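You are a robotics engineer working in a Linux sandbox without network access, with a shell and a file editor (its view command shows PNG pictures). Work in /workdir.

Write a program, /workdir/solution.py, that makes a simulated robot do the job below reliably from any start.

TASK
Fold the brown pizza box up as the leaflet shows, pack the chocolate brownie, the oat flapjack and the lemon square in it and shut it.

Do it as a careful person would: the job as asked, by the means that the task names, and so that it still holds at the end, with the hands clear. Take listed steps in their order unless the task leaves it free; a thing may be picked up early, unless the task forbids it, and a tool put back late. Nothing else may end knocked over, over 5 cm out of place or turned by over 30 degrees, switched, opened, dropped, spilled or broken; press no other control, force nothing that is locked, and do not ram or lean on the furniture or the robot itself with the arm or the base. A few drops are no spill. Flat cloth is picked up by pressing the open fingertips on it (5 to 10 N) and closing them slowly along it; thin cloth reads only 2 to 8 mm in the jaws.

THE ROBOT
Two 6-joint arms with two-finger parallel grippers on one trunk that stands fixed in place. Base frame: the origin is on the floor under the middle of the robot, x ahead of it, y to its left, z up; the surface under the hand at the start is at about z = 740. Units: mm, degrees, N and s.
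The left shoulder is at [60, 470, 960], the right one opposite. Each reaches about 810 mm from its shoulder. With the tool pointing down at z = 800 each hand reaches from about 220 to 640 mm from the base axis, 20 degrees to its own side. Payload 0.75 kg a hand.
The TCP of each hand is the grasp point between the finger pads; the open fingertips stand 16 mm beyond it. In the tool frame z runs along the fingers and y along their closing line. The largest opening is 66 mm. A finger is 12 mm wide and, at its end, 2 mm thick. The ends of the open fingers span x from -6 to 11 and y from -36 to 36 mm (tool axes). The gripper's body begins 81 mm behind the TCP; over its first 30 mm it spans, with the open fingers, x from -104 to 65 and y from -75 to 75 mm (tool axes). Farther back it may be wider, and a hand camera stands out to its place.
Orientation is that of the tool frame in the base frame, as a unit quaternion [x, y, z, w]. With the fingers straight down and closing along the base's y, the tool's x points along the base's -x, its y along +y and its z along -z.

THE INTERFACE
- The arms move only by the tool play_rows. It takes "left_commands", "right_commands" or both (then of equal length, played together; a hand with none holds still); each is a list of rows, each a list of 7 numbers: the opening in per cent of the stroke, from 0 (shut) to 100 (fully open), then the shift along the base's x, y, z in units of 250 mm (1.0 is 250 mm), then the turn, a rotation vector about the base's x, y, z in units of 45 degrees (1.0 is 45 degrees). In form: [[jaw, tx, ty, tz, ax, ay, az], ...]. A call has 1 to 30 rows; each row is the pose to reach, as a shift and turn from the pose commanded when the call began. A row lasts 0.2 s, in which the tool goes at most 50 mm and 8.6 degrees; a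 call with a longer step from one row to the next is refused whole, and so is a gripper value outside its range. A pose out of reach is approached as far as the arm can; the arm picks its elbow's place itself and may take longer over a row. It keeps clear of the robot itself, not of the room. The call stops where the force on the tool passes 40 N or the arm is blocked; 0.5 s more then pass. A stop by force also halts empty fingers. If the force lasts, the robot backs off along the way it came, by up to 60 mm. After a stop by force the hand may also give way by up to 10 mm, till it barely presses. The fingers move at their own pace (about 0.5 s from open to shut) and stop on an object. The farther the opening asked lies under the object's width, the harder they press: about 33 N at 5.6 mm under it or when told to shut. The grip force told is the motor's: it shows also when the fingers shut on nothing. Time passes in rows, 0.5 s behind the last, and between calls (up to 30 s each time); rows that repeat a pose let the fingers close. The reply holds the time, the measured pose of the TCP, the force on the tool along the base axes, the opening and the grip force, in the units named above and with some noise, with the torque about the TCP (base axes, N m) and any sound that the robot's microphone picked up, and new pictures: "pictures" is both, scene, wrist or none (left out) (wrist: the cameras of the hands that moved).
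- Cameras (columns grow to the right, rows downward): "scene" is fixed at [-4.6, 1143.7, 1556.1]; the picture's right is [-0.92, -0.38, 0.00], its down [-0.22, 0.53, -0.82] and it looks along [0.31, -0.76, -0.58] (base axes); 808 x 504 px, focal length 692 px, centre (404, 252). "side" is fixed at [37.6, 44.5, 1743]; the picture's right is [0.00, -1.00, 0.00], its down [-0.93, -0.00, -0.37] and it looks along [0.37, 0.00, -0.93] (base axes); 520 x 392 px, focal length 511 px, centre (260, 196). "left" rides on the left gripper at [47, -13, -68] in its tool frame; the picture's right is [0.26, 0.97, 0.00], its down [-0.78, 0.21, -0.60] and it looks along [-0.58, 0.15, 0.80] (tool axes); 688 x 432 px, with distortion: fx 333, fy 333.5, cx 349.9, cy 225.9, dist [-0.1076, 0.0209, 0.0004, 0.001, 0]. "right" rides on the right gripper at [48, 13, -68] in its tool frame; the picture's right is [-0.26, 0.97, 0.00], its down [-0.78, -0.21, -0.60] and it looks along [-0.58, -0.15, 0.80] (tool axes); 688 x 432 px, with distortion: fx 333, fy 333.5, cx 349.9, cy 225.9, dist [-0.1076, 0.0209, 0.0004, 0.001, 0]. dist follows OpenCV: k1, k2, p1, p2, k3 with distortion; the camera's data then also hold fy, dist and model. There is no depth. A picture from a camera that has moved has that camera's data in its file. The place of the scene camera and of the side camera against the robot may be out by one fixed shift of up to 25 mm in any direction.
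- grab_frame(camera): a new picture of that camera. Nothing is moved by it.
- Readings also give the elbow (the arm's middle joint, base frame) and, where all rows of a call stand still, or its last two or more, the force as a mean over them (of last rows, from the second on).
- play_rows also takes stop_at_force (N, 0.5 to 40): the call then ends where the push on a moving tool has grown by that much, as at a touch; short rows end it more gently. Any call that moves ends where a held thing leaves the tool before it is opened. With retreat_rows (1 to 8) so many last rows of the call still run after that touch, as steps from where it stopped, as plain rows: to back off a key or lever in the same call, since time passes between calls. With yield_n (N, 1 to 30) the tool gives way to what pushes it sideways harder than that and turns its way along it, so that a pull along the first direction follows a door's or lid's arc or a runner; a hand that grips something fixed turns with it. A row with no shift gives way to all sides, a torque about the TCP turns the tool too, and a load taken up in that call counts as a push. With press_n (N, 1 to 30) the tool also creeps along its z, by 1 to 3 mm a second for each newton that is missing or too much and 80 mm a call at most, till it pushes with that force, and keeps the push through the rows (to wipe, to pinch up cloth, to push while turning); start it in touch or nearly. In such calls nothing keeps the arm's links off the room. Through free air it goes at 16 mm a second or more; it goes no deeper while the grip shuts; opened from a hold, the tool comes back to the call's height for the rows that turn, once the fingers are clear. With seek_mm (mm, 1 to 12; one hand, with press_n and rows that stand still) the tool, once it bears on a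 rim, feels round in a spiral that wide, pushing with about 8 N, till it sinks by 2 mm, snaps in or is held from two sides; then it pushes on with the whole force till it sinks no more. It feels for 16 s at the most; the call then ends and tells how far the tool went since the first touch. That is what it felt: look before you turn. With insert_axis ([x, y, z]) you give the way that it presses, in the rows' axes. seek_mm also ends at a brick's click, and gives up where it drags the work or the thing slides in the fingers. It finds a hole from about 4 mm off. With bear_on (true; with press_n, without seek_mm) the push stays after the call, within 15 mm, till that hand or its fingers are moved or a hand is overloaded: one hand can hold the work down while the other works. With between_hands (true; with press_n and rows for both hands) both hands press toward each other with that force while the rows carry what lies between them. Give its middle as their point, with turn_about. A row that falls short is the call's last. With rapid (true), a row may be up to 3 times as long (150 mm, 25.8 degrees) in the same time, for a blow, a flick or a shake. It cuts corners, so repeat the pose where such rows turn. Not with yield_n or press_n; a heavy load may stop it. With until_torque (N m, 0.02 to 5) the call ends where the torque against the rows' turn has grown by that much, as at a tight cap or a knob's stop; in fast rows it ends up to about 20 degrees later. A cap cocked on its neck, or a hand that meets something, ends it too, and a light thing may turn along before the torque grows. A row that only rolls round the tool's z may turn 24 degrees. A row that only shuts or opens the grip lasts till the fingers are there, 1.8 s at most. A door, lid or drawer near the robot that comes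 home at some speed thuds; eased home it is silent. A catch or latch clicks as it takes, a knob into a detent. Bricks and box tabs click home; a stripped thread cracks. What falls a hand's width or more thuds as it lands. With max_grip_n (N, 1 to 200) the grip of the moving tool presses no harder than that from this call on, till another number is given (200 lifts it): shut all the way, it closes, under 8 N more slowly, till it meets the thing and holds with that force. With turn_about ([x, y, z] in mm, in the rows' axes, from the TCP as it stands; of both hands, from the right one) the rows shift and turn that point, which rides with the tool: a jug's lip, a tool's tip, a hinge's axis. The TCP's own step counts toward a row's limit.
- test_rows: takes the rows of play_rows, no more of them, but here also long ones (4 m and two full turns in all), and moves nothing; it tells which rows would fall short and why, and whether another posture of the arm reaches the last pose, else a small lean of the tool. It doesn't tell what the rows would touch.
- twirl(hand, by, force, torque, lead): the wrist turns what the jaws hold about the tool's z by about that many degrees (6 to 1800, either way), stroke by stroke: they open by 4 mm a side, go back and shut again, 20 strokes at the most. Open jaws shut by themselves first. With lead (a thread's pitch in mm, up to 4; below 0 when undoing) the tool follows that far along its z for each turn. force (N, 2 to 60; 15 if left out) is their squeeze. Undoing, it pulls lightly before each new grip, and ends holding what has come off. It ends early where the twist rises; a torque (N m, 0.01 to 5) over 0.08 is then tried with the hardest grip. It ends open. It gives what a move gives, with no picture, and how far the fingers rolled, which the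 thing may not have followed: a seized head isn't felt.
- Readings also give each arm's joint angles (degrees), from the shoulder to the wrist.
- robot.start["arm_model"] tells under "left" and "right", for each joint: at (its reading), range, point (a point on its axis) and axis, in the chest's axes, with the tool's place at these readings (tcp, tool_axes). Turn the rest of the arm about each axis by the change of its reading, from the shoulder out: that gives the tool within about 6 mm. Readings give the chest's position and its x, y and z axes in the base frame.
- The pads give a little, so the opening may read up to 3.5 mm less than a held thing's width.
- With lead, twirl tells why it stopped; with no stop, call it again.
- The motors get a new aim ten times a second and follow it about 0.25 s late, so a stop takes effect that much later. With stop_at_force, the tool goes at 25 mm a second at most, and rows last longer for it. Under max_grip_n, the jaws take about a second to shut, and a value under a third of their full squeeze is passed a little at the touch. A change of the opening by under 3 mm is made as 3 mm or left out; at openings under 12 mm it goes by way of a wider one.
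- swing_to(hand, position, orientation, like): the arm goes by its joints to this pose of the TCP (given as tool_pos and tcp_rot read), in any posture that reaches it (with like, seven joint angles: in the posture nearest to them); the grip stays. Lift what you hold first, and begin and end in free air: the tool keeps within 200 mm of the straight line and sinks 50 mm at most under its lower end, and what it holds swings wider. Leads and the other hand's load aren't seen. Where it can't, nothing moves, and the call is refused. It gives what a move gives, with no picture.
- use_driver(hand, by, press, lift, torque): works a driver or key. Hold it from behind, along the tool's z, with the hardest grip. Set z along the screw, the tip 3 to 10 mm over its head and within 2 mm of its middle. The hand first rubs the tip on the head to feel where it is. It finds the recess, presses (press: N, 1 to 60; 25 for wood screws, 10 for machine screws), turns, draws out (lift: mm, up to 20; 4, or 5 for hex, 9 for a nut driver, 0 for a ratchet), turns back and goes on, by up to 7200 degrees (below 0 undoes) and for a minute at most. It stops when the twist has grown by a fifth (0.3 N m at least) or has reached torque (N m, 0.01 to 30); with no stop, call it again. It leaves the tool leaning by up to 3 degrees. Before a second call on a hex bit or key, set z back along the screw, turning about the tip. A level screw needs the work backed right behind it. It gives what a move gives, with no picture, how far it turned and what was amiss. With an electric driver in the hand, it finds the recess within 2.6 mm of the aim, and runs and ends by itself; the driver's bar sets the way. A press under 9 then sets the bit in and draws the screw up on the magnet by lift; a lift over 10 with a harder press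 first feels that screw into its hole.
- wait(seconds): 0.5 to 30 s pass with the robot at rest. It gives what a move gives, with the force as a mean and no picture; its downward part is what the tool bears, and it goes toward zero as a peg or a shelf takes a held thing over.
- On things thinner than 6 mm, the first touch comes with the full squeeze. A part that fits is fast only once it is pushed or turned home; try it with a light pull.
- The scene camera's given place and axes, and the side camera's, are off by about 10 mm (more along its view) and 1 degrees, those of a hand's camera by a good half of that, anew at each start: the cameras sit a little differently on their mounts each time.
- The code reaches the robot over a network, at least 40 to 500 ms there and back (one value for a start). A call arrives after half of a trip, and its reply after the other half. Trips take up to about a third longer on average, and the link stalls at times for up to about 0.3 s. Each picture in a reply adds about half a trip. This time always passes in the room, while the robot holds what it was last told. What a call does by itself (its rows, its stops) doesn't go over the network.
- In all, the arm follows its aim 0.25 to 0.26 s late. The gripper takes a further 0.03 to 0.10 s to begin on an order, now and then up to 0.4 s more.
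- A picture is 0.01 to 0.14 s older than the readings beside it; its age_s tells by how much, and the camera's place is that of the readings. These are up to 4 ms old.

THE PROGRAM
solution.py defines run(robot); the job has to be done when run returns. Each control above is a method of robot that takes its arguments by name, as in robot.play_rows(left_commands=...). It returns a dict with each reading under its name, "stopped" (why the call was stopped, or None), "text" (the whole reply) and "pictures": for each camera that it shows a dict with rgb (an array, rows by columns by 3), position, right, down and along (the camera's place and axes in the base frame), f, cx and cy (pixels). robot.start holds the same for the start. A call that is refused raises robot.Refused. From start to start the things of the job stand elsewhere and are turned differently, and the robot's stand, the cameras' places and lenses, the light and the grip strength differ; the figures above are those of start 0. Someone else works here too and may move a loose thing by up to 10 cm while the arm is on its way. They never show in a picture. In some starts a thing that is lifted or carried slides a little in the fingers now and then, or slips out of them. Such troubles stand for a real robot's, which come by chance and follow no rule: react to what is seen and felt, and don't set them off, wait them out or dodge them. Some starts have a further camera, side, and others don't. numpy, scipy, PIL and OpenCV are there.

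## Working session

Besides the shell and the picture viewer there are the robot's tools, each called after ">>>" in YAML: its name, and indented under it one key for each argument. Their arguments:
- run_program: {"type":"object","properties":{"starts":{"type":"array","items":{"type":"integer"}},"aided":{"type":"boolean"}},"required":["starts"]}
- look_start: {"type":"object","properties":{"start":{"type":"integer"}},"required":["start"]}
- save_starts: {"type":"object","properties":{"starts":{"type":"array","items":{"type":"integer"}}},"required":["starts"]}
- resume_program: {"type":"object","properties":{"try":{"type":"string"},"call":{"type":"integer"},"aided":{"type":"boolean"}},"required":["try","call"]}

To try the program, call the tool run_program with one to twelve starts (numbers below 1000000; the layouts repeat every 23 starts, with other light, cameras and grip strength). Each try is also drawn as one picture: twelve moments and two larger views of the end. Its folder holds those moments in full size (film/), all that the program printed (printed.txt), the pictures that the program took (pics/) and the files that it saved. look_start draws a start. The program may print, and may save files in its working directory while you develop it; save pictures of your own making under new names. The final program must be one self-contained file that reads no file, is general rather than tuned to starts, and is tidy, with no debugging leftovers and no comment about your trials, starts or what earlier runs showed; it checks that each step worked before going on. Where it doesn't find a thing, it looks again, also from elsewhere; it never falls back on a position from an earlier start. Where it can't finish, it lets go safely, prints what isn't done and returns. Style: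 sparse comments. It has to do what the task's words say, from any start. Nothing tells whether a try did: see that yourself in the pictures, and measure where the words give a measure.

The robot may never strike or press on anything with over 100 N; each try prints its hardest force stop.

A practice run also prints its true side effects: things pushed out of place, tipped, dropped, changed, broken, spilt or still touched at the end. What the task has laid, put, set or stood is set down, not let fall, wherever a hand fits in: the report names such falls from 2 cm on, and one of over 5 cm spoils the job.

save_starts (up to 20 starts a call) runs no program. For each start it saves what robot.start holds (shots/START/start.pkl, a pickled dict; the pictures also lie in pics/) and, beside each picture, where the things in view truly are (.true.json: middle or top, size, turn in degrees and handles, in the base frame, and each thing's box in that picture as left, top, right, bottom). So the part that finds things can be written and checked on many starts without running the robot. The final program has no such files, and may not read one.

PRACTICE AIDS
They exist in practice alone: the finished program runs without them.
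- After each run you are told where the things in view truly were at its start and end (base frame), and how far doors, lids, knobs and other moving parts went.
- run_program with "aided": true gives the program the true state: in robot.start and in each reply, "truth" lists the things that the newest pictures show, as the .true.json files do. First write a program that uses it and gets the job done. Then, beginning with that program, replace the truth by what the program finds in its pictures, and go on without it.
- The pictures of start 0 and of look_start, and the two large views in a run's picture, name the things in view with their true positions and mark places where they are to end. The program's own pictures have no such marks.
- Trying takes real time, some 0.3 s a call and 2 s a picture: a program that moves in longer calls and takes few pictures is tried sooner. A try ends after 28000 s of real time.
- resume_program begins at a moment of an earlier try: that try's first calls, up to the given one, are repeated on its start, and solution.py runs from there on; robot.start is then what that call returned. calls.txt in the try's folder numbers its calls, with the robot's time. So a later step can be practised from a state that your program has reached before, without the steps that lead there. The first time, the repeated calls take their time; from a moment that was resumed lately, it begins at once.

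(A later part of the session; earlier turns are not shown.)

```bash
cd /workdir; sed -n 1,300p src/job.py
```

```text
class Job(Rig):
    def __init__(self, robot):
        super().__init__(robot)
        self.box = self.table = None
        self.unsure, self.cakes, self.gains, self.cramped = {}, {}, {}, False

    def fixed_views(self):
        pictures = {name: self.robot.grab_frame(camera=name)['pictures'][name] for name in self.robot.start['pictures'] if name not in ('left', 'right')}
        if not self.box:
            self.gains = {name: balance([View(picture, *camera_pose(picture))]) for name, picture in pictures.items()}
        return [View(picture, *camera_pose(picture), self.gains[name]) for name, picture in pictures.items()]

    def survey(self):
        """Finds the blank, and learns from its outline where the arms truly are."""
        for arm in self.arms:
            arm.sync()
        for arm in self.arms:
            arm.park()
        for _ in range(3):
            fixed = self.fixed_views()
            box, shots = search(Box(430, 190, 0), fixed, 260, 90), {}
            for arm in self.arms:
                shots[arm] = []
                for i, (toward, aside, roll) in enumerate(GLANCES):
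                    target = box(0, (-110, 40, 230)[i % 3] if arm is self.left else -90, 0)
                    if arm is self.right:
                        toward, roll = toward + 10, 0.6 * roll
                    if arm.gaze(target, arm.facing(target, toward, aside, roll), (250, 300)[i % 2]):
                        shots[arm].append(arm.snap())
                arm.park()
            if self.settle(box, shots):
                self.table = Table(self.box, [arm.view(shot) for arm in shots for shot in shots[arm]])
                return
        raise Trouble('the blank is not seen well enough')

    def settle(self, box, shots):
        for arm in shots:
            arm.error, arm.gains = np.zeros(15), np.ones(3)
            arm.gains = balance([arm.view(shot) for shot in shots[arm]])
        for rough in (True, False, True, False):
            sights = {arm: [(shot[0], *seen) for shot in shots[arm] for seen in [sight(box, arm.view(shot), rough)] if seen] for arm in shots}
            if not any(sights.values()):
                break
            box, agreed = calibrate(box, sights)
            if not rough and agreed > 0.8 and all(len(sights[arm]) >= max(6, 0.7 * len(shots[arm])) for arm in shots):
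                self.box = box
                return True
        return False

    def update(self, views, guess=None, lenient=False):
        """Brings the box up to date if these views show it; True once they also show the creases that were last worked on."""
        box = recognise(guess or self.box, views, self.unsure, lenient)
        if box:
            shown, found = tally(box, views)
            clear = [name for name in self.unsure for some in [carried(name)]
                     if found[some].sum() > max(7, 0.6 * shown[some].sum()) or name == 'flap' and box.closure > 170]
            self.box = box.bent({name: self.box.angle[name] for name in self.unsure if name not in clear})
            if len(clear) == len(self.unsure):
                self.unsure = {}
                return True
        return None if box is None else False

    def peek(self, arm):
        """Looks at the box from where the hand is, and from farther off if that doesn't do."""
        view = arm.view()
        if not self.update([view]):
            p, R = arm.aim()
            self.look(arm, view)
            arm.go(p, R)

    def look(self, arm, *views, least=2):
        """Looks at the box from one side after another till it is made out."""
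        placed = False
        top = np.concatenate(self.box.bent({name: np.mean(span) for name, span in self.unsure.items()}).corners())[:, 2].max()
        for i, (toward, aside, roll) in enumerate(LOOKS):
            spots = [self.box.on(name, PANELS[name].hinge) for name in self.unsure] * 2 + [self.box(0, 30, 0)]
            target = vec(*np.mean(spots, 0)[:2], TABLE)
            if arm.gaze(target, arm.facing(target, toward, aside, roll), max(290, top - TABLE + 125)):
                views = *views[-2:], arm.view()
            if len(views) >= least:
                seen = self.update(views, lenient=i > 4)
                if seen is None:
                    seen = self.update(views, search(self.box, views, 120, 30), i > 4)
                if seen:
                    return
                placed |= seen is not None
            if i % 3 == 2 and not placed:
                self.box, views = search(self.box, self.fixed_views(), 160, 45), ()
        if not placed:
            raise Trouble('the box is not found')
        self.unsure = {}

    def persist(self, step, *args):
        """Does a step; after a mishap the hands draw back, look again and take it up from what is then seen."""
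        for remaining in range(4, -1, -1):
            try:
                return step(*args)
            except (Trouble, self.robot.Refused) as trouble:
                if not remaining:
                    raise
                print(f'{trouble}; trying again')
                self.cramped = isinstance(trouble, OutOfReach)
                self.retire()
                if self.box:
                    self.look(self.left)

    def retire(self):
        for arm in self.arms:
            with suppress(Trouble, self.robot.Refused):
                withdraw(arm)

    def station(self, wish, suits, yaws):
        """The place nearest to the wish that is clear of other things and suits the next step with some room to spare."""
        points, wish = self.box.footprint(), vec(*wish)
        places = [vec(x, y, yaw) for x in range(350, 560, 10) for y in range(-20, 400, 10) for yaw in yaws]
        places.sort(key=lambda place: np.linalg.norm((place - wish) * (1, 1, 4)))
        for (gap, spare), place in product(((15, 6), (8, 4), (0, 2)), places):
            box = self.box.moved(*place)
            if self.table.room(box, points) > gap and suits(box, spare):
                return box
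        raise Trouble('there is no room for the box')

    def route(self, goal):
        """Places through which the box gets to the goal clear of other things."""
        points = self.box.footprint()
        a, b = (vec(box.x, box.y, box.yaw) for box in (self.box, goal))

        def cost(via):
            way = np.r_[np.linspace(a, via, 9)[1:], np.linspace(via, b, 9)[1:]]
            return sum(max(0, 8 - self.table.room(goal.moved(*p), points)) for p in way) + 0.02 * np.abs(via - (a + b) / 2).sum()

        via = min((a + (b - a) * (0.5, 0.5, t) + (x, y, 0) for t in (0.5, 0, 1) for x in range(-60, 61, 20) for y in range(-60, 61, 20)), key=cost)
        return [goal.moved(*via), goal]

    def drag(self, goal):
        """Draws the flat blank along with the fingertips; it can't be turned that way."""
        arm, box = self.left, self.box
        spot = max((vec(x, y, CARD) for y in (60, 140) for x in (0, 45)), key=lambda p: min(box(*p)[0] - self.table.edge, 70) - 0.1 * p[0] - 0.01 * p[1])
        hold(arm, box(*spot), either(arm, box.R @ frame(-Z, Y), box(*spot), goal(*spot)), 12, jaw=66)
        for place in self.route(goal):
            arm.move((place(*spot), None), point=TIP, speed=8, push=4.5 * unit(place(*spot) - arm.aim(TIP)[0]) - 12 * Z)
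        unhold(arm)
        self.box = goal
        self.look(arm)

    def slide(self, goal):
        """Moves the box by one of its side walls."""
        arm, box = self.left, self.box
        side = -1 if box.angle['left side'] > 45 else 1
        way = [box] + self.route(goal)
        spot, outside = vec(84 * side, 0, 14), vec(93 * side, 0, 14)
        Q = max((turn(axis, lean) @ frame(-Z, s * X) for axis, lean in ((X, 0), (X, -10), (X, -20)) for s in (1, -1)),
                key=lambda Q: min(8, arm.ease([(b(*spot) - b.R @ Q @ TIP, b.R @ Q) for b in way])) - Q[2, 2])
        arm.go(box(*outside) + 76 * Z, box.R @ Q, point=TIP, jaw=44)
        arm.move((box(*outside), None), point=TIP, speed=15)
        arm.move((box(*spot), None, ORIGIN, 0), point=TIP, speed=3, max_grip_n=20, rest=2)
        arm.move(*[(b(*spot), b.R @ Q) for b in way[1:]], point=TIP, speed=15, rate=3, rest=1)
        arm.move((goal(*outside), None, ORIGIN, 40), point=TIP, speed=3)
        arm.move((goal(*outside) + 100 * Z, None), point=TIP, speed=20)
        self.box = goal
        self.look(arm)

    def place(self, wish, suits, near=30):
        """Has the box stand where the next step can be done."""
        goal = self.station(wish, suits, (0, -10, 10, -20, 20))
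        near, self.cramped = 16 if self.cramped else near, False
        for _ in range(4):
            box = self.box
            if np.hypot(box.x - goal.x, box.y - goal.y) < near and abs(box.yaw - goal.yaw) < near / 4 and suits(box, 0):
                return
            self.slide(box.moved(goal.x, goal.y, goal.yaw))
        raise Trouble('the box cannot be moved')

    def foldable(self, box, name, spare, drift=0):
        """Whether the left hand can work on this panel, also after its strokes have shifted the box by drift."""
        shifted = box.moved(*box(*(-drift * PANELS[name].out))[:2], box.yaw)
        for box in (box, shifted)[:2 if drift else 1]:
            if box.x < max(self.table.edge + 70, 372) + spare:
                return False
            crease = Crease(self.left, box, name)
            outer = crease.spot(-crease.length - 12)
            if (crease.room < 3 + spare / 2 or outer[0] < self.table.edge + 8 + spare
                    or crease.spot(-20)[0] < 278 + spare or self.table.room(box, box.local(outer)[None]) < 12 + spare):
                return False
        return True

    def fold(self, name, enough, tilt, jaw=None, wish=None):
        """Raises a panel and creases it till it stays at enough degrees."""
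        crease, outcome, tries, late, sweeps = None, None, 0, 0, 0
        for _ in range(18):
            angle = self.box.angle[name]
            if angle >= enough - 1.5 * max(sweeps - 2, 0):
                return
            movable = max(self.box.angle['left side'], self.box.angle['right side']) > 45
            if movable and not self.foldable(self.box, name, -3):
                self.place(wish, lambda box, spare: self.foldable(box, name, spare, 25))
                crease = None
            if not crease or not crease.suits(self.box):
                crease = Crease(self.left, self.box, name)
                crease.hover()
                self.peek(self.left)
            crease.box = self.box
            if angle > 50 and jaw:
                self.unsure = {name: (50, 110)}
                crease.sweep(max(jaw - 2 * sweeps, 14), 30)
                sweeps += 1
                self.box = self.box.bent({ear: -7 for ear in EARS if PANELS[ear].parent == name})
            else:
                if angle < 12 and outcome != 'raised':
                    angle = 0
                grip, rate = CATCHES[tries % len(CATCHES)] if angle < 4 else (10.5 if angle < 16 else 18, 3.5)
                tries, late = tries + (angle < 4), late + (angle >= 22)
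                self.unsure = {name: (0, 84)}
                outcome = crease.stroke(angle, grip, rate, 40 if jaw or angle < 10 else 30 if angle < 22 else min(13 + 5 * late, 40))
                if outcome == 'upright':
                    crease.bend(tilt)
            self.peek(self.left)
        raise Trouble(f'the {name} does not come up')

    def first_side(self):
        """The side wall to begin with; the flat blank is dragged till there is one within reach."""
        for _ in range(4):
            for name in SIDES:
                if self.foldable(self.box, name, 0, 20):
                    return name
            wish = self.box.x - 40, self.box.y + 70, 0
            self.drag(self.station(wish, lambda box, spare: self.foldable(box, SIDES[0], 2 * spare, 20), [self.box.yaw]))
        raise Trouble('the blank cannot be moved')

    def sides(self):
        first = max(SIDES, key=self.box.angle.get)
        if self.box.angle[first] < 15:
            first = self.first_side()
        for name in sorted(SIDES, key=lambda name: name != first):
            wish = 400 if name == SIDES[0] else 430, 235, 0
            if name != first:
                self.place(wish, lambda box, spare: self.foldable(box, name, spare, 25), near=60)
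            self.fold(name, 82, 44, 20, wish)

    def front_anchor(self, box, x):
        return box(x, -165, CARD), box.R @ turn(X, 35) @ frame(-Z, Y)

    def ears(self):
        def suits(box, spare):
            anchors = [(p - R @ TIP + h * Z, R) for x in (-50, 50) for p, R in [self.front_anchor(box, x)] for h in (0, 70)]
            return (self.at_front(box, spare) and self.right.ease(anchors) > 0
                    and all(ear_way(self.left, box, name)[0] > spare / 2 for name in EARS))

        for attempt in range(4):
            todo = [name for name in EARS if self.box.angle[name] < (78 if 'front' in name else 84)]
            if not todo:
                return
            self.place((400, 225, -5), suits, near=40)
            for x in (50, -50):
                names = [name for name in todo if (name == 'right front ear') == (x < 0)]
                if names:
                    hold(self.right, *self.front_anchor(self.box, x))
                    for name in names:
                        self.unsure[name] = -6, 111
                        fold_ear(self.left, self.box, name, 5 + 8 * attempt)
                        self.box = self.box.bent({name: 88})
                    unhold(self.right, 60)
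            withdraw(self.right)
            self.look(self.left)
        raise Trouble('the ears do not stay in')

    def base_anchor(self, box, y=25):
        return box(0, y, CARD), box.R @ turn(X, -27) @ frame(-Z, Y)

    def anchorable(self, box, spare, front):
        """Whether the left hand can hold the base down here, with the table clear that far in front."""
        p, R = self.base_anchor(box)
        return (box.x > max(self.table.edge + 65, 372) + spare and self.table.room(box, np.array([(0, -front, 0)])) > spare
                and self.left.ease([(p - R @ TIP, R)]) > 0)

    def at_front(self, box, spare):
        """Whether the hands can raise the front wall here."""
        way = raising(box)
        return self.anchorable(box, spare, 205) and self.right.ease(way[:-1:2] + way[-1:]) > 2 + spare / 2

    def front_wall(self):
        for _ in range(4):
            if self.box.angle['front'] > 43:
                return
            if self.box.angle['front'] < 8:
                self.fold('inner', 17, 10, wish=(400, 225, 0))
            self.place((400, 205, 0), self.at_front, near=60)
            box, arm, way = self.box, self.right, raising(self.box)
            hold(self.left, *self.base_anchor(box, -10), 20)
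            self.unsure = {'front': (0, 90)}
            arm.go(*way[0][:2], jaw=0)
            arm.move(way[1], speed=12, max_grip_n=200)
            for k in range(2, len(way), 3):
                arm.move(*way[k:k + 3], speed=5, rest=1)
            self.wait(20)
            arm.move(*[under_front(box, angle) for angle in (85, 70, 55, 40)], front_pose(box, -120, 70, 48), speed=10)
            arm.park()
            unhold(self.left)
```

```bash
cd /workdir; sed -n 300,560p src/job.py; cat src/dbg.py
```

```text
            unhold(self.left)
            self.look(self.left)
        raise Trouble('the front wall does not come up')

    def wall_top(self):
        for _ in range(3):
            if self.box.angle['top'] > 35:
                return
            self.place((400, 205, 0), lambda box, spare: top_way(self.left, box)[0] > spare / 2, near=150)
            self.unsure = {'front': (20, 80), 'top': (0, 90), 'inner': (0, 60)}
            fold_top(self.left, self.box, 25)
            self.box = self.box.bent({'front': 46, 'top': 50, 'inner': 10})
            self.look(self.left)
        raise Trouble('the wall top does not fold')

    def roll_lean(self, box, spare):
        """The least sideways lean with which the right hand can roll the front wall."""
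        return next((side for side in (0, 10, 20, 30) if self.right.ease(rolling(box, side)[::2]) > spare / 2), None)

    def double_wall(self):
        for _ in range(4):
            if self.box.angle['front'] < 76:
                self.roll()
            if self.box.angle['front'] >= 76 and self.latch():
                return
        raise Trouble('the front wall does not lock')

    def roll(self):
        self.place((400, 130, 10), lambda box, spare: self.anchorable(box, spare, 125) and self.roll_lean(box, spare) is not None, near=60)
        box, arm = self.box, self.right
        hold(self.left, *self.base_anchor(box), 20)
        way, self.unsure = rolling(box, self.roll_lean(box, 0)), {'front': (30, 93), 'top': (36, 99), 'inner': (0, 120)}
        arm.go(*front_pose(box, -100, 80, 45, 44)[:2], jaw=44)
        arm.move(way[0], speed=15, max_grip_n=200)
        for pose in way[1:]:
            arm.move(pose, speed=4, rate=3, rest=1)
            if arm.force()[2] > 20 and arm.at(TIP)[2] > TABLE + 32:
                break
        arm.move((arm.pose()[0] + 70 * Z, None), speed=15)
        arm.park()
        unhold(self.left)
        self.box = box.bent({'front': 90, 'top': 75, 'inner': 100})
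        self.look(self.left)

    def latch(self):
        self.place((400, 150, 0), lambda box, spare: min(pinch_way(self.left, box, x)[0] for x in (46, -46)) > spare / 2, near=150)
        for x, grip in ((0, 14), (0, 200), (46, 20), (-46, 20)):
            pinch_wall(self.left, self.box, x, grip)
            p = self.box(x, -84, 53)
            hold(self.left, p, either(self.left, self.box.R @ frame(-Z, X), p, p + 70 * Z), 24)
            self.wait(3)
            unhold(self.left, 70)
            if self.clicks >= 2:
                break
        self.box, self.unsure = self.box.bent({'front': 90, 'top': 90, 'inner': 90}), {'front': (30, 93)}
        self.look(self.left)
        return self.clicks >= 2 and self.box.angle['front'] > 84

    def lid_edges(self):
        for name in WINGS:
            self.fold(name, 88, 44, 16, (self.box.x, 150, 0))
        self.fold('flap', 40, 6, wish=(self.box.x, 150, 0))

    def top_anchor(self, box):
        return box(0, -83, 54), box.R @ turn(X, 38) @ frame(-Z, X)

    def at_lid(self, box, spare):
        """Whether the hands can raise and shut the lid here."""
        (p, R), (q, S) = self.top_anchor(box), backstop(box)
        tuck = [(flap_spot(box, 62, 104) - tucking(box) @ tip(32, -1), tucking(box)), (box(0, -56, 51) - tucking(box, 18) @ tip(54, 1), tucking(box, 18))]
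        return (box.x > max(self.table.edge + 90, 350) + spare and min(self.right.ease([(p - R @ TIP, R)]), self.right.ease(tuck)) > spare / 2
                and min(lid_way(self.left, box)[0], wing_way(self.left, box)[0]) > spare / 2 and self.left.ease([(q - S @ TIP, S)]) > 0)

    def back_wall(self):
        for _ in range(4):
            if self.box.angle['back'] > 34:
                return
            self.place((400, 110, 0), self.at_lid, near=80)
            box, arm = self.box, self.left
            hold(self.right, *self.top_anchor(box))
            self.unsure = {'back': (0, 75), 'lid': (-6, 30)}
            if box.angle['back'] < 16:
                lift_lid(arm, box)
                self.box = box.bent({'back': 25})
            else:
                side = push_lid(arm, box, 100)
                self.wait(25)
                p, R = lid_pose(box, 40, side, 25)
                arm.move(*[lid_pose(box, angle, side) for angle in np.linspace(95, 42, 10)], (p, R), (p - 50 * R[:, 2], R), (p - 50 * R[:, 2] + 100 * Z, R))
                self.box = box.bent({'back': 41})
            unhold(self.right)
            self.right.park()
            self.look(arm)
        raise Trouble('the back wall does not come up')

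    def find(self, *names):
        """Looks for cakes where they last were, then all over the table; a find has to show from a second side too."""
        missing = list(names)
        known = [self.cakes[name].p for name in names if name in self.cakes]
        places = known * 2 + [*HAUNTS, self.box(0, 0, 0)] * 2
        for attempt, place in enumerate(places):
            arm = self.left if place[1] > min(self.box.y - 90, 0) else self.right
            arm.other().park()
            if not arm.gaze(place, arm.facing(place, 10, 0, (0, 40, -40)[attempt % 3]), 270):
                continue
            view = arm.view()
            for cake in filter(None, [spot(view, name, place, 170, self.box) for name in missing]):
                for aside, roll in ((15, 30), (-15, -30), (0, 70)):
                    seen = arm.gaze(cake.p, arm.facing(cake.p, 5, aside, roll), 230) and spot(arm.view(), cake.name, cake.p, 12, self.box)
                    if seen and np.linalg.norm(seen.p[:2] - cake.p[:2]) < 10:
                        self.cakes[cake.name] = seen
                        missing.remove(cake.name)
                        places.insert(attempt + 1, seen.p)
                        break
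            if not missing:
                return
        raise Trouble(f'the {missing[0]} is not found')

    def carry(self, cake, goal, grasp, swing):
        """Takes a cake to the goal, unless it turns out to lie elsewhere than planned for."""
        arm, jaw = grasp.arm, min(66, grasp.width + 20)
        arm.other().park()
        p, R = grasp_pose(grasp, cake.p)
        arm.go(p + R @ HOVER, R, jaw=66)
        arm.move((p + R @ HOVER, R), rest=1)
        seen = spot(arm.view(), cake.name, cake.p, 12, self.box)
        twist = seen and (seen.yaw - cake.yaw + 45) % 90 - 45
        if not seen or np.linalg.norm(seen.p[:2] - cake.p[:2]) > 8 or abs(twist) > 8:
            return
        grasp, swing = grasp._replace(heading=grasp.heading + twist), swing - twist
        p, R = grasp_pose(grasp, seen.p)
        arm.move((p - 30 * R[:, 2], R), speed=20, jaw=jaw, rest=1)
        arm.move((p, R), speed=6, rest=1)
        arm.grip(0, rows=14, max_grip_n=GENTLE)
        way, arm.laden = carriage(self.box, grasp, seen.p, goal, swing), True
        try:
            for poses, speed in ((way[:1], 12), (way[1:], 22), ([grasp_pose(grasp, goal + 12 * Z, swing)], 14), ([grasp_pose(grasp, goal, swing)], 4)):
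                if not holds(grasp):
                    raise Trouble(f'the {cake.name} is not in the hand')
                arm.move(*poses, speed=speed, rate=5, rest=1)
        except Trouble:
            if holds(grasp):
                arm.sync()
                arm.move(*way[np.argmin([np.linalg.norm(pose[0] - arm.aim()[0]) for pose in way])::-1], (p, R), speed=8, rate=4, rest=1)
            raise
        finally:
            arm.laden = False
        self.cakes[cake.name] = Cake(cake.name, goal, seen.yaw + swing)
        arm.grip(grasp.width + 12, rows=4)
        p, R = arm.aim()
        arm.move((p + 30 * Z, R), speed=10)
        arm.move((p + 55 * Z - 50 * R[:, 2], R), speed=20)

    def pack(self):
        """Where the right hand can't reach far enough into the box, a cake is set down near by and then moved on."""
        self.find(*CAKES)
        names, far = list(CAKES), 3 * unit(self.box(0, 0, 0) - self.right.points[1])
        for i, name in enumerate(names):
            for attempt in range(7):
                self.place((350, 0, 0), lambda box, spare: box.x > max(self.table.edge + 80, 354) + spare, near=50 if i or attempt else 25)
                self.find(name)
                cake, later = self.cakes[name], [n for n in names[i + 1:] if not self.cakes[n].inside(self.box)]
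                if cake.inside(self.box) and (not later or packing(self.arms, self.box, self.cakes, later)):
                    break
                plan = packing(self.arms, self.box, self.cakes, [name] + later) or packing(self.arms, self.box, self.cakes, [name], far)
                if cake.inside(self.box) and (not plan or np.linalg.norm(plan[0] - cake.p) < 15):
                    break
                if not plan:
                    raise Trouble(f'the {name} is out of reach')
                self.carry(cake, *plan)
                self.right.park()
                self.look(self.left)
            else:
                raise Trouble(f'the {name} does not get into the box')

    def shut(self):
        for _ in range(4):
            if self.box.closure > 174:
                return
            if self.box.closure > 162:
                self.press_lid()
            else:
                self.tuck_lid()
        raise Trouble('the lid does not stay shut')

    def press_lid(self):
        arm, p = self.left, self.box(0, -60, 52)
        self.unsure = dict(AJAR)
        arm.go(p + 90 * Z, either(arm, self.box.R @ frame(-Z, X), p, p + 90 * Z), point=TIP, jaw=0)
        arm.move((p + 45 * Z, None), point=TIP, speed=15)
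        sink(arm, p, TIP)
        self.wait(30)
        unhold(arm)
        self.box = self.box.bent({'back': 88, 'lid': 90})
        self.look(arm, least=3)

    def tuck_lid(self):
        self.place((400, 110, 0), self.at_lid, near=150)
        box, left, right = self.box, self.left, self.right
        hold(right, *self.top_anchor(box))
        self.unsure = dict(AJAR)
        push_lid(left, box, 148)
        p, R = right.pose()
        right.move((p, R), (p - 15 * R[:, 2], R), speed=5)
        right.move((box(0, -135, 95), R), point=TIP)
        low, flap = tip(40, -1), box.angle['flap']
        right.go(flap_spot(box, 58, flap, 45) - 30 * box.R @ Y, tucking(box), point=low, jaw=40)
        right.move((flap_spot(box, 58, flap, 12), None), point=low, speed=15)
        right.move((flap_spot(box, 58, flap), None), (flap_spot(box, 62, flap + 4), None, -2 * Z), point=low, speed=5, rest=1)
        p, R = backstop(box)
        left.move((left.aim(TIP)[0] + 50 * Z, None), point=TIP, speed=15)
        left.go(box(0, 125, 150), either(left, R, p, p + 150 * Z), point=TIP)
        left.move((box(0, 110, 12), None), point=TIP, speed=20)
        left.move((p + 4 * Z, None), (p, None), (p, None, -20 * Z), point=TIP, speed=5, rest=1)
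        force, back = 0.0, box.R @ Y
        for lid, angle in [(62, a) for a in np.linspace(flap + 14, 103, 5)] + [(62, 103)] * 2 + [(lid, 103) for lid in (66, 70, 74, 76, 78)]:
            goal, jaw = flap_spot(box, lid, angle), np.interp(angle, (84, 103), (40, 32))
            right.move((goal, None), point=tip(jaw, -1), push=(force + 4 * (angle - flap) / (103 - flap)) * back - 2 * Z, jaw=jaw, speed=5, rest=1)
            lag = (goal - right.at(tip(jaw, -1))) @ back
            if lag > 8:
                raise Trouble('the flap does not give')
            force = np.clip(force + 0.25 * lag, -2, 9)
        p = right.at(tip(32, 1))
        for lean, jaw in ((30, 32), (22, 40), (18, 54)):
            right.move((p - tucking(box, lean) @ tip(jaw, 1), tucking(box, lean), -2 * Z, jaw), speed=4, rate=3, rest=1)
        p = box(0, -56, 54)
        sink(right, p, tip(54, 1))
        self.wait(25)
        right.move((p, None), (p + 15 * Z, None), point=tip(54, 1), speed=5)
        right.move((p + 110 * Z, None), point=tip(54, 1))
        left.move((left.at(TIP), None), (box(0, 110, 10), None), (box(0, 125, 130), None), point=TIP, speed=12)
        right.park()
        self.box = box.bent({'back': 88, 'lid': 90, 'flap': 90})
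        self.look(left, least=3)


AJAR = {'back': (20, 90), 'lid': (0, 96), 'flap': (30, 96)}
CATCHES = [(14, 4), (18, 4), (10.5, 4), (22, 4), (14, 6), (25, 5)]
HAUNTS = [vec(x, y, TABLE) for x, y in ((480, -170), (420, -280), (420, -60), (580, -100), (580, -270), (520, 60), (400, -420))]
LOOKS = [(5, 0, 20), (15, 0, 70), (5, 0, -40), (20, 20, 20), (15, -20, -70), (-10, 0, 0), (25, 0, -10), (0, 20, 85), (0, -20, 40)]
GLANCES = [(0, 0, 0), (25, 0, 0), (-15, 0, 20), (0, 30, 10), (25, 25, 60), (0, 0, 85), (-15, 20, 80), (25, -10, 85),
           (0, -30, 50), (0, -30, -10), (25, -25, -60), (0, 0, -85), (-15, -20, -80), (25, 10, -85), (0, 30, -50)]


def run(robot):
    job = Job(robot)
    steps = {'finding the blank': job.survey, 'the side walls': job.sides, 'the ears': job.ears, 'the front wall': job.front_wall,
             'the wall top': job.wall_top, 'the inner wall and its tabs': job.double_wall, "the lid's wings and flap": job.lid_edges,
             'the back wall': job.back_wall, 'packing the cakes': job.pack, 'shutting the lid': job.shut}
    for i, step in enumerate(steps.values()):
        try:
            job.persist(step)
        except (Trouble, robot.Refused) as trouble:
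            print(f'Stopped: {trouble}. Not done: {", ".join(list(steps)[i:])}.')
            job.retire()
            return
    print('The box is folded, packed and shut.')


import pickle, time, traceback, sys
np.set_printoptions(suppress=True, precision=1, linewidth=200)
LOG = []; TRUTH = {}; PREV = {}; STATE = {}
NAMES = {'left side': 'left side', 'right side': 'right side', 'front wall': 'front', 'wall top': 'top', 'inner wall': 'inner', 'back wall': 'back', 'lid': 'lid', 'lid flap': 'flap', 'left lid wing': 'left wing', 'right lid wing': 'right wing', 'left front ear': 'left front ear', 'right front ear': 'right front ear', 'left back ear': 'left back ear', 'right back ear': 'right back ear'}
SH = {'left side': 'LS', 'right side': 'RS', 'front': 'FW', 'top': 'WT', 'inner': 'IW', 'back': 'BW', 'lid': 'LID', 'flap': 'FL', 'left wing': 'LW', 'right wing': 'RW', 'left front ear': 'LFE', 'right front ear': 'RFE', 'left back ear': 'LBE', 'right back ear': 'RBE'}
TB = Box(0, 0, 0); CALLS = [0]; VERBOSE = [1]
DETAIL = open('detail.txt', 'w')
def say(*a):
    print(CALLS[0], *a); print(CALLS[0], *a, file=DETAIL)
def detail(*a):
    print(CALLS[0], *a, file=DETAIL)
    if VERBOSE[0] > 1: print(CALLS[0], *a)
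def absorb(r):
    for x in r.get('truth') or []:
        n = x['name'].replace('brown pizza ', '').replace('box ', ''); TRUTH[n] = x
        if n in NAMES: TB.angle[NAMES[n]] = x['now']
        if n == 'box': TB.x, TB.y, TB.yaw = *x['centre'][:2], x['yaw']
def changes():
    if 'box' not in TRUTH: return ''
    s = ''; t = TRUTH['box']
    b = f" T {TB.x:.0f},{TB.y:.0f},{TB.yaw:.0f}" + (f" z{t['centre'][2]-741.5:.0f} t{t['tilt']}" if t['tilt'] or t['centre'][2] > 743 else '')
    if b != PREV.get('b'): s += b
    PREV['b'] = b
    for n in CAKES:
        if n in TRUTH:
            x = TRUTH[n]; c = f" {n.split()[1][:4]}{TB.local(vec(*x['centre'])).round().astype(int) if abs(TB.local(vec(*x['centre']))[:2]).max()<100 else np.int32(x['centre'])}{x['yaw']:.0f}" + (f"t{x['tilt']}" if x['tilt'] else '')
            if c != PREV.get(n): s += c
            PREV[n] = c
    for n in SH:
        if abs(TB.angle[n] - PREV.get(n, 0)) > .9: s += f" {SH[n]}={TB.angle[n]:.0f}"; PREV[n] = TB.angle[n]
    return s
class Spy:
    def __init__(s, robot): s.r = robot; s.start = robot.start; s.Refused = robot.Refused; absorb(robot.start); LOG.append(dict(robot.start, n=CALLS[0]))
    def __getattr__(s, name):
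        def call(**k):
            who = [f.name for f in traceback.extract_stack()[:-1] if f.name not in ('play', 'follow', 'wrapped', 'run', '<module>', 'call', '_run_code', '_run_module_as_main', 'persist')][-3:]
            if SPY_PICS and name == 'play_rows' and k.get('pictures') == 'none' and set(who) & SPY_PICS: k['pictures'] = 'wrist'
            r = getattr(s.r, name)(**k); CALLS[0] += 1; absorb(r)
            LOG.append(dict({a: b for a, b in r.items() if a not in ('pictures', 'text', 'truth')}, n=CALLS[0], who=who, pictures={c: dict(p, rgb=cv2.imencode('.png', p['rgb'])[1]) for c, p in (r.get('pictures') or {}).items()}))
            line = '.'.join(who)
            j = STATE.get('job')
            if name == 'play_rows' and j:
                a = j.left if 'left_commands' in k else j.right; j.last = r; b = j.box or TB
                line += f" {a.name[0]}{b.local(a.at(vec(3.5,0,16))).round().astype(int)} F{(np.array(r[a.name+'_force'])@b.R).round().astype(int)} w{a.width():.0f}/{a.squeeze():.0f}"
            detail(line + changes())
            if r.get('stopped'): detail('STOP', line, r['stopped'][:90])
            for l in r.get('text', '').split('\n'):
                if re.search('heard', l): detail('!!', who[-2:], l[:100])
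            return r
        return call
SPY_PICS = set(); KEEP_PICS = True
def mark(j, tag):
    b = j.box
    print(CALLS[0], tag, end='; ')
    detail('==', tag, f'box {b.x:.0f},{b.y:.0f},{b.yaw:.0f}', ' '.join(f'{SH[n]}={b.angle[n]:.0f}' + (f'({TB.angle[n]:.0f})' if TRUTH and abs(TB.angle[n] - b.angle[n]) > 2.5 else '') for n in SH if abs(b.angle[n]) > .5))
    st = {k: v for k, v in vars(j).items() if k not in ('robot', 'last', 'arms', 'left', 'right', 'box', 'table', 'cakes')}; st['table'] = (j.table.edge, np.int16(j.table.gap))
    pickle.dump(dict(call=CALLS[0], cakes={n: (c.p, c.yaw) for n, c in j.cakes.items()}, box=(b.x, b.y, b.yaw, b.angle), st=st, tb=(TB.x, TB.y, TB.yaw, TB.angle), arms=[{k: v for k, v in vars(a).items() if k != 'rig'} for a in j.arms], cams=list(j.robot.start['pictures'])), open(f'state_{tag}.pkl', 'wb'))
def restore(robot, blob):
    s = min(map(pickle.loads, blob), key=lambda s: sum(np.abs(a['q'] - a['error'][:6] - np.array(robot.start[a['name'] + '_joint angles'])[JOINTS]).sum() for a in s['arms']))
    CALLS[0] = s['call']; TB.x, TB.y, TB.yaw, TB.angle = s['tb']
    j = Job.__new__(Job); j.robot = Spy(robot); j.last = robot.start; vars(j).update(s['st']); j.box = Box(*s['box'])
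    j.gains = s['st'].get('gains', dict.fromkeys(s['cams'], np.ones(3))); j.unsure = s['st'].get('unsure', {}); j.cramped = False; j.clicks = s['st'].get('clicks', 0); j.cakes = {n: Cake(n, *c) for n, c in s.get('cakes', {}).items()}
    j.table = Table.__new__(Table); j.table.grid = Grid((450, 200), (400, 650), 4); j.table.edge, j.table.gap = s['st']['table']
    j.robot.start = dict(robot.start, pictures=dict.fromkeys(s['cams']))
    j.arms = j.left, j.right = Arm.__new__(Arm), Arm.__new__(Arm)
    for a, d in zip(j.arms, s['arms']): a.adrift = False; a.gains = np.ones(3); vars(a).update(d); a.rig = j
    return j
BLOB = None
def guard(f):
    def run(robot):
        try:
            j = STATE['job'] = restore(robot, BLOB) if BLOB else Job(Spy(robot))
            f(j)
        except Trouble as e: say('TROUBLE', str(e)[:70], [f.name for f in traceback.extract_tb(e.__traceback__)][2:]); j.retire()
        except Exception as e: say('CRASH', repr(e)[:200], [(f.name, f.lineno) for f in traceback.extract_tb(e.__traceback__)][2:])
        finally: pickle.dump(LOG, open('log.pkl', 'wb')); DETAIL.close()
    return run
_calibrate = calibrate
def calibrate(box, sights):
    b, a = _calibrate(box, sights); detail('cal', [len(s) for s in sights.values()], round(a, 2), *[x.error[:9] for x in sights]); return b, a
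_update = Job.update
def update(j, views, guess=None, lenient=False):
    before = j.box; scans = dict(j.unsure); ok = _update(j, views, guess, lenient); b = j.box
    LOG.append(dict(update=dict(before=(before.x, before.y, before.yaw, before.angle), scans=scans, n=CALLS[0], views=[(v.p, v.R) for v in views], truth=(TB.x, TB.y, TB.yaw, dict(TB.angle)))))
    (say if VERBOSE[0] else detail)(f'see{len(views)} {ok} {b.x:.0f},{b.y:.0f},{b.yaw:.0f}', ' '.join(f'{SH[n]}={b.angle[n]:.0f}' + (f'({TB.angle[n]:.0f})' if TRUTH else '') for n in SH if n in scans or TRUTH and abs(TB.angle[n] - b.angle[n]) > 4))
    return ok
Job.update = update
_follow = Arm.follow
def follow(a, steps, **o):
    r = _follow(a, steps, **o)
    LOG.append(dict(follow=a.name, q=a.q.copy(), slip=a.slip.copy(), push=a.push.copy(), lead=a.lead(a.q, a.slip, a.push), read=a.read() + a.offset, force=r[a.name + '_force'], n=CALLS[0], who=LOG[-1].get('who')))
    return r
Arm.follow = follow
_spot = spot
def spot(view, name, centre, half, box):
    c = _spot(view, name, centre, half, box); x = TRUTH.get(name)
    LOG.append(dict(spot=dict(name=name, centre=centre, half=half, box=(box.x, box.y, box.yaw, box.angle), view=(view.p, view.R), truth=x, n=CALLS[0])))
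    m = 90 if 'brow' in name else 180
    detail('spot', name, half, (f"err {c.p[:2] - x['centre'][:2]} z{c.p[2] - 740:.0f} {(c.yaw - x['yaw'] + m / 2) % m - m / 2:.1f}" if x else f'{c.p}') + f' {c.likeness(view):.2f}' if c else None)
    return c
_carry = Job.carry
def carry(j, cake, goal, grasp, swing):
    detail('carry', cake.name, cake.p, grasp.arm.name, grasp.lean, grasp.aside, j.box.local(goal)[:2], round(swing)); return _carry(j, cake, goal, grasp, swing)
Job.carry = carry
_print = print
def print(*a, **k):
    if a and 'again' in str(a[0]): _print(CALLS[0], *a, file=DETAIL); a = (CALLS[0], re.sub('stopped in row.*limit at| .the readings.*|; trying again', '', a[0]) + ';'); k = dict(end=' ')
    _print(*a, **k)
```

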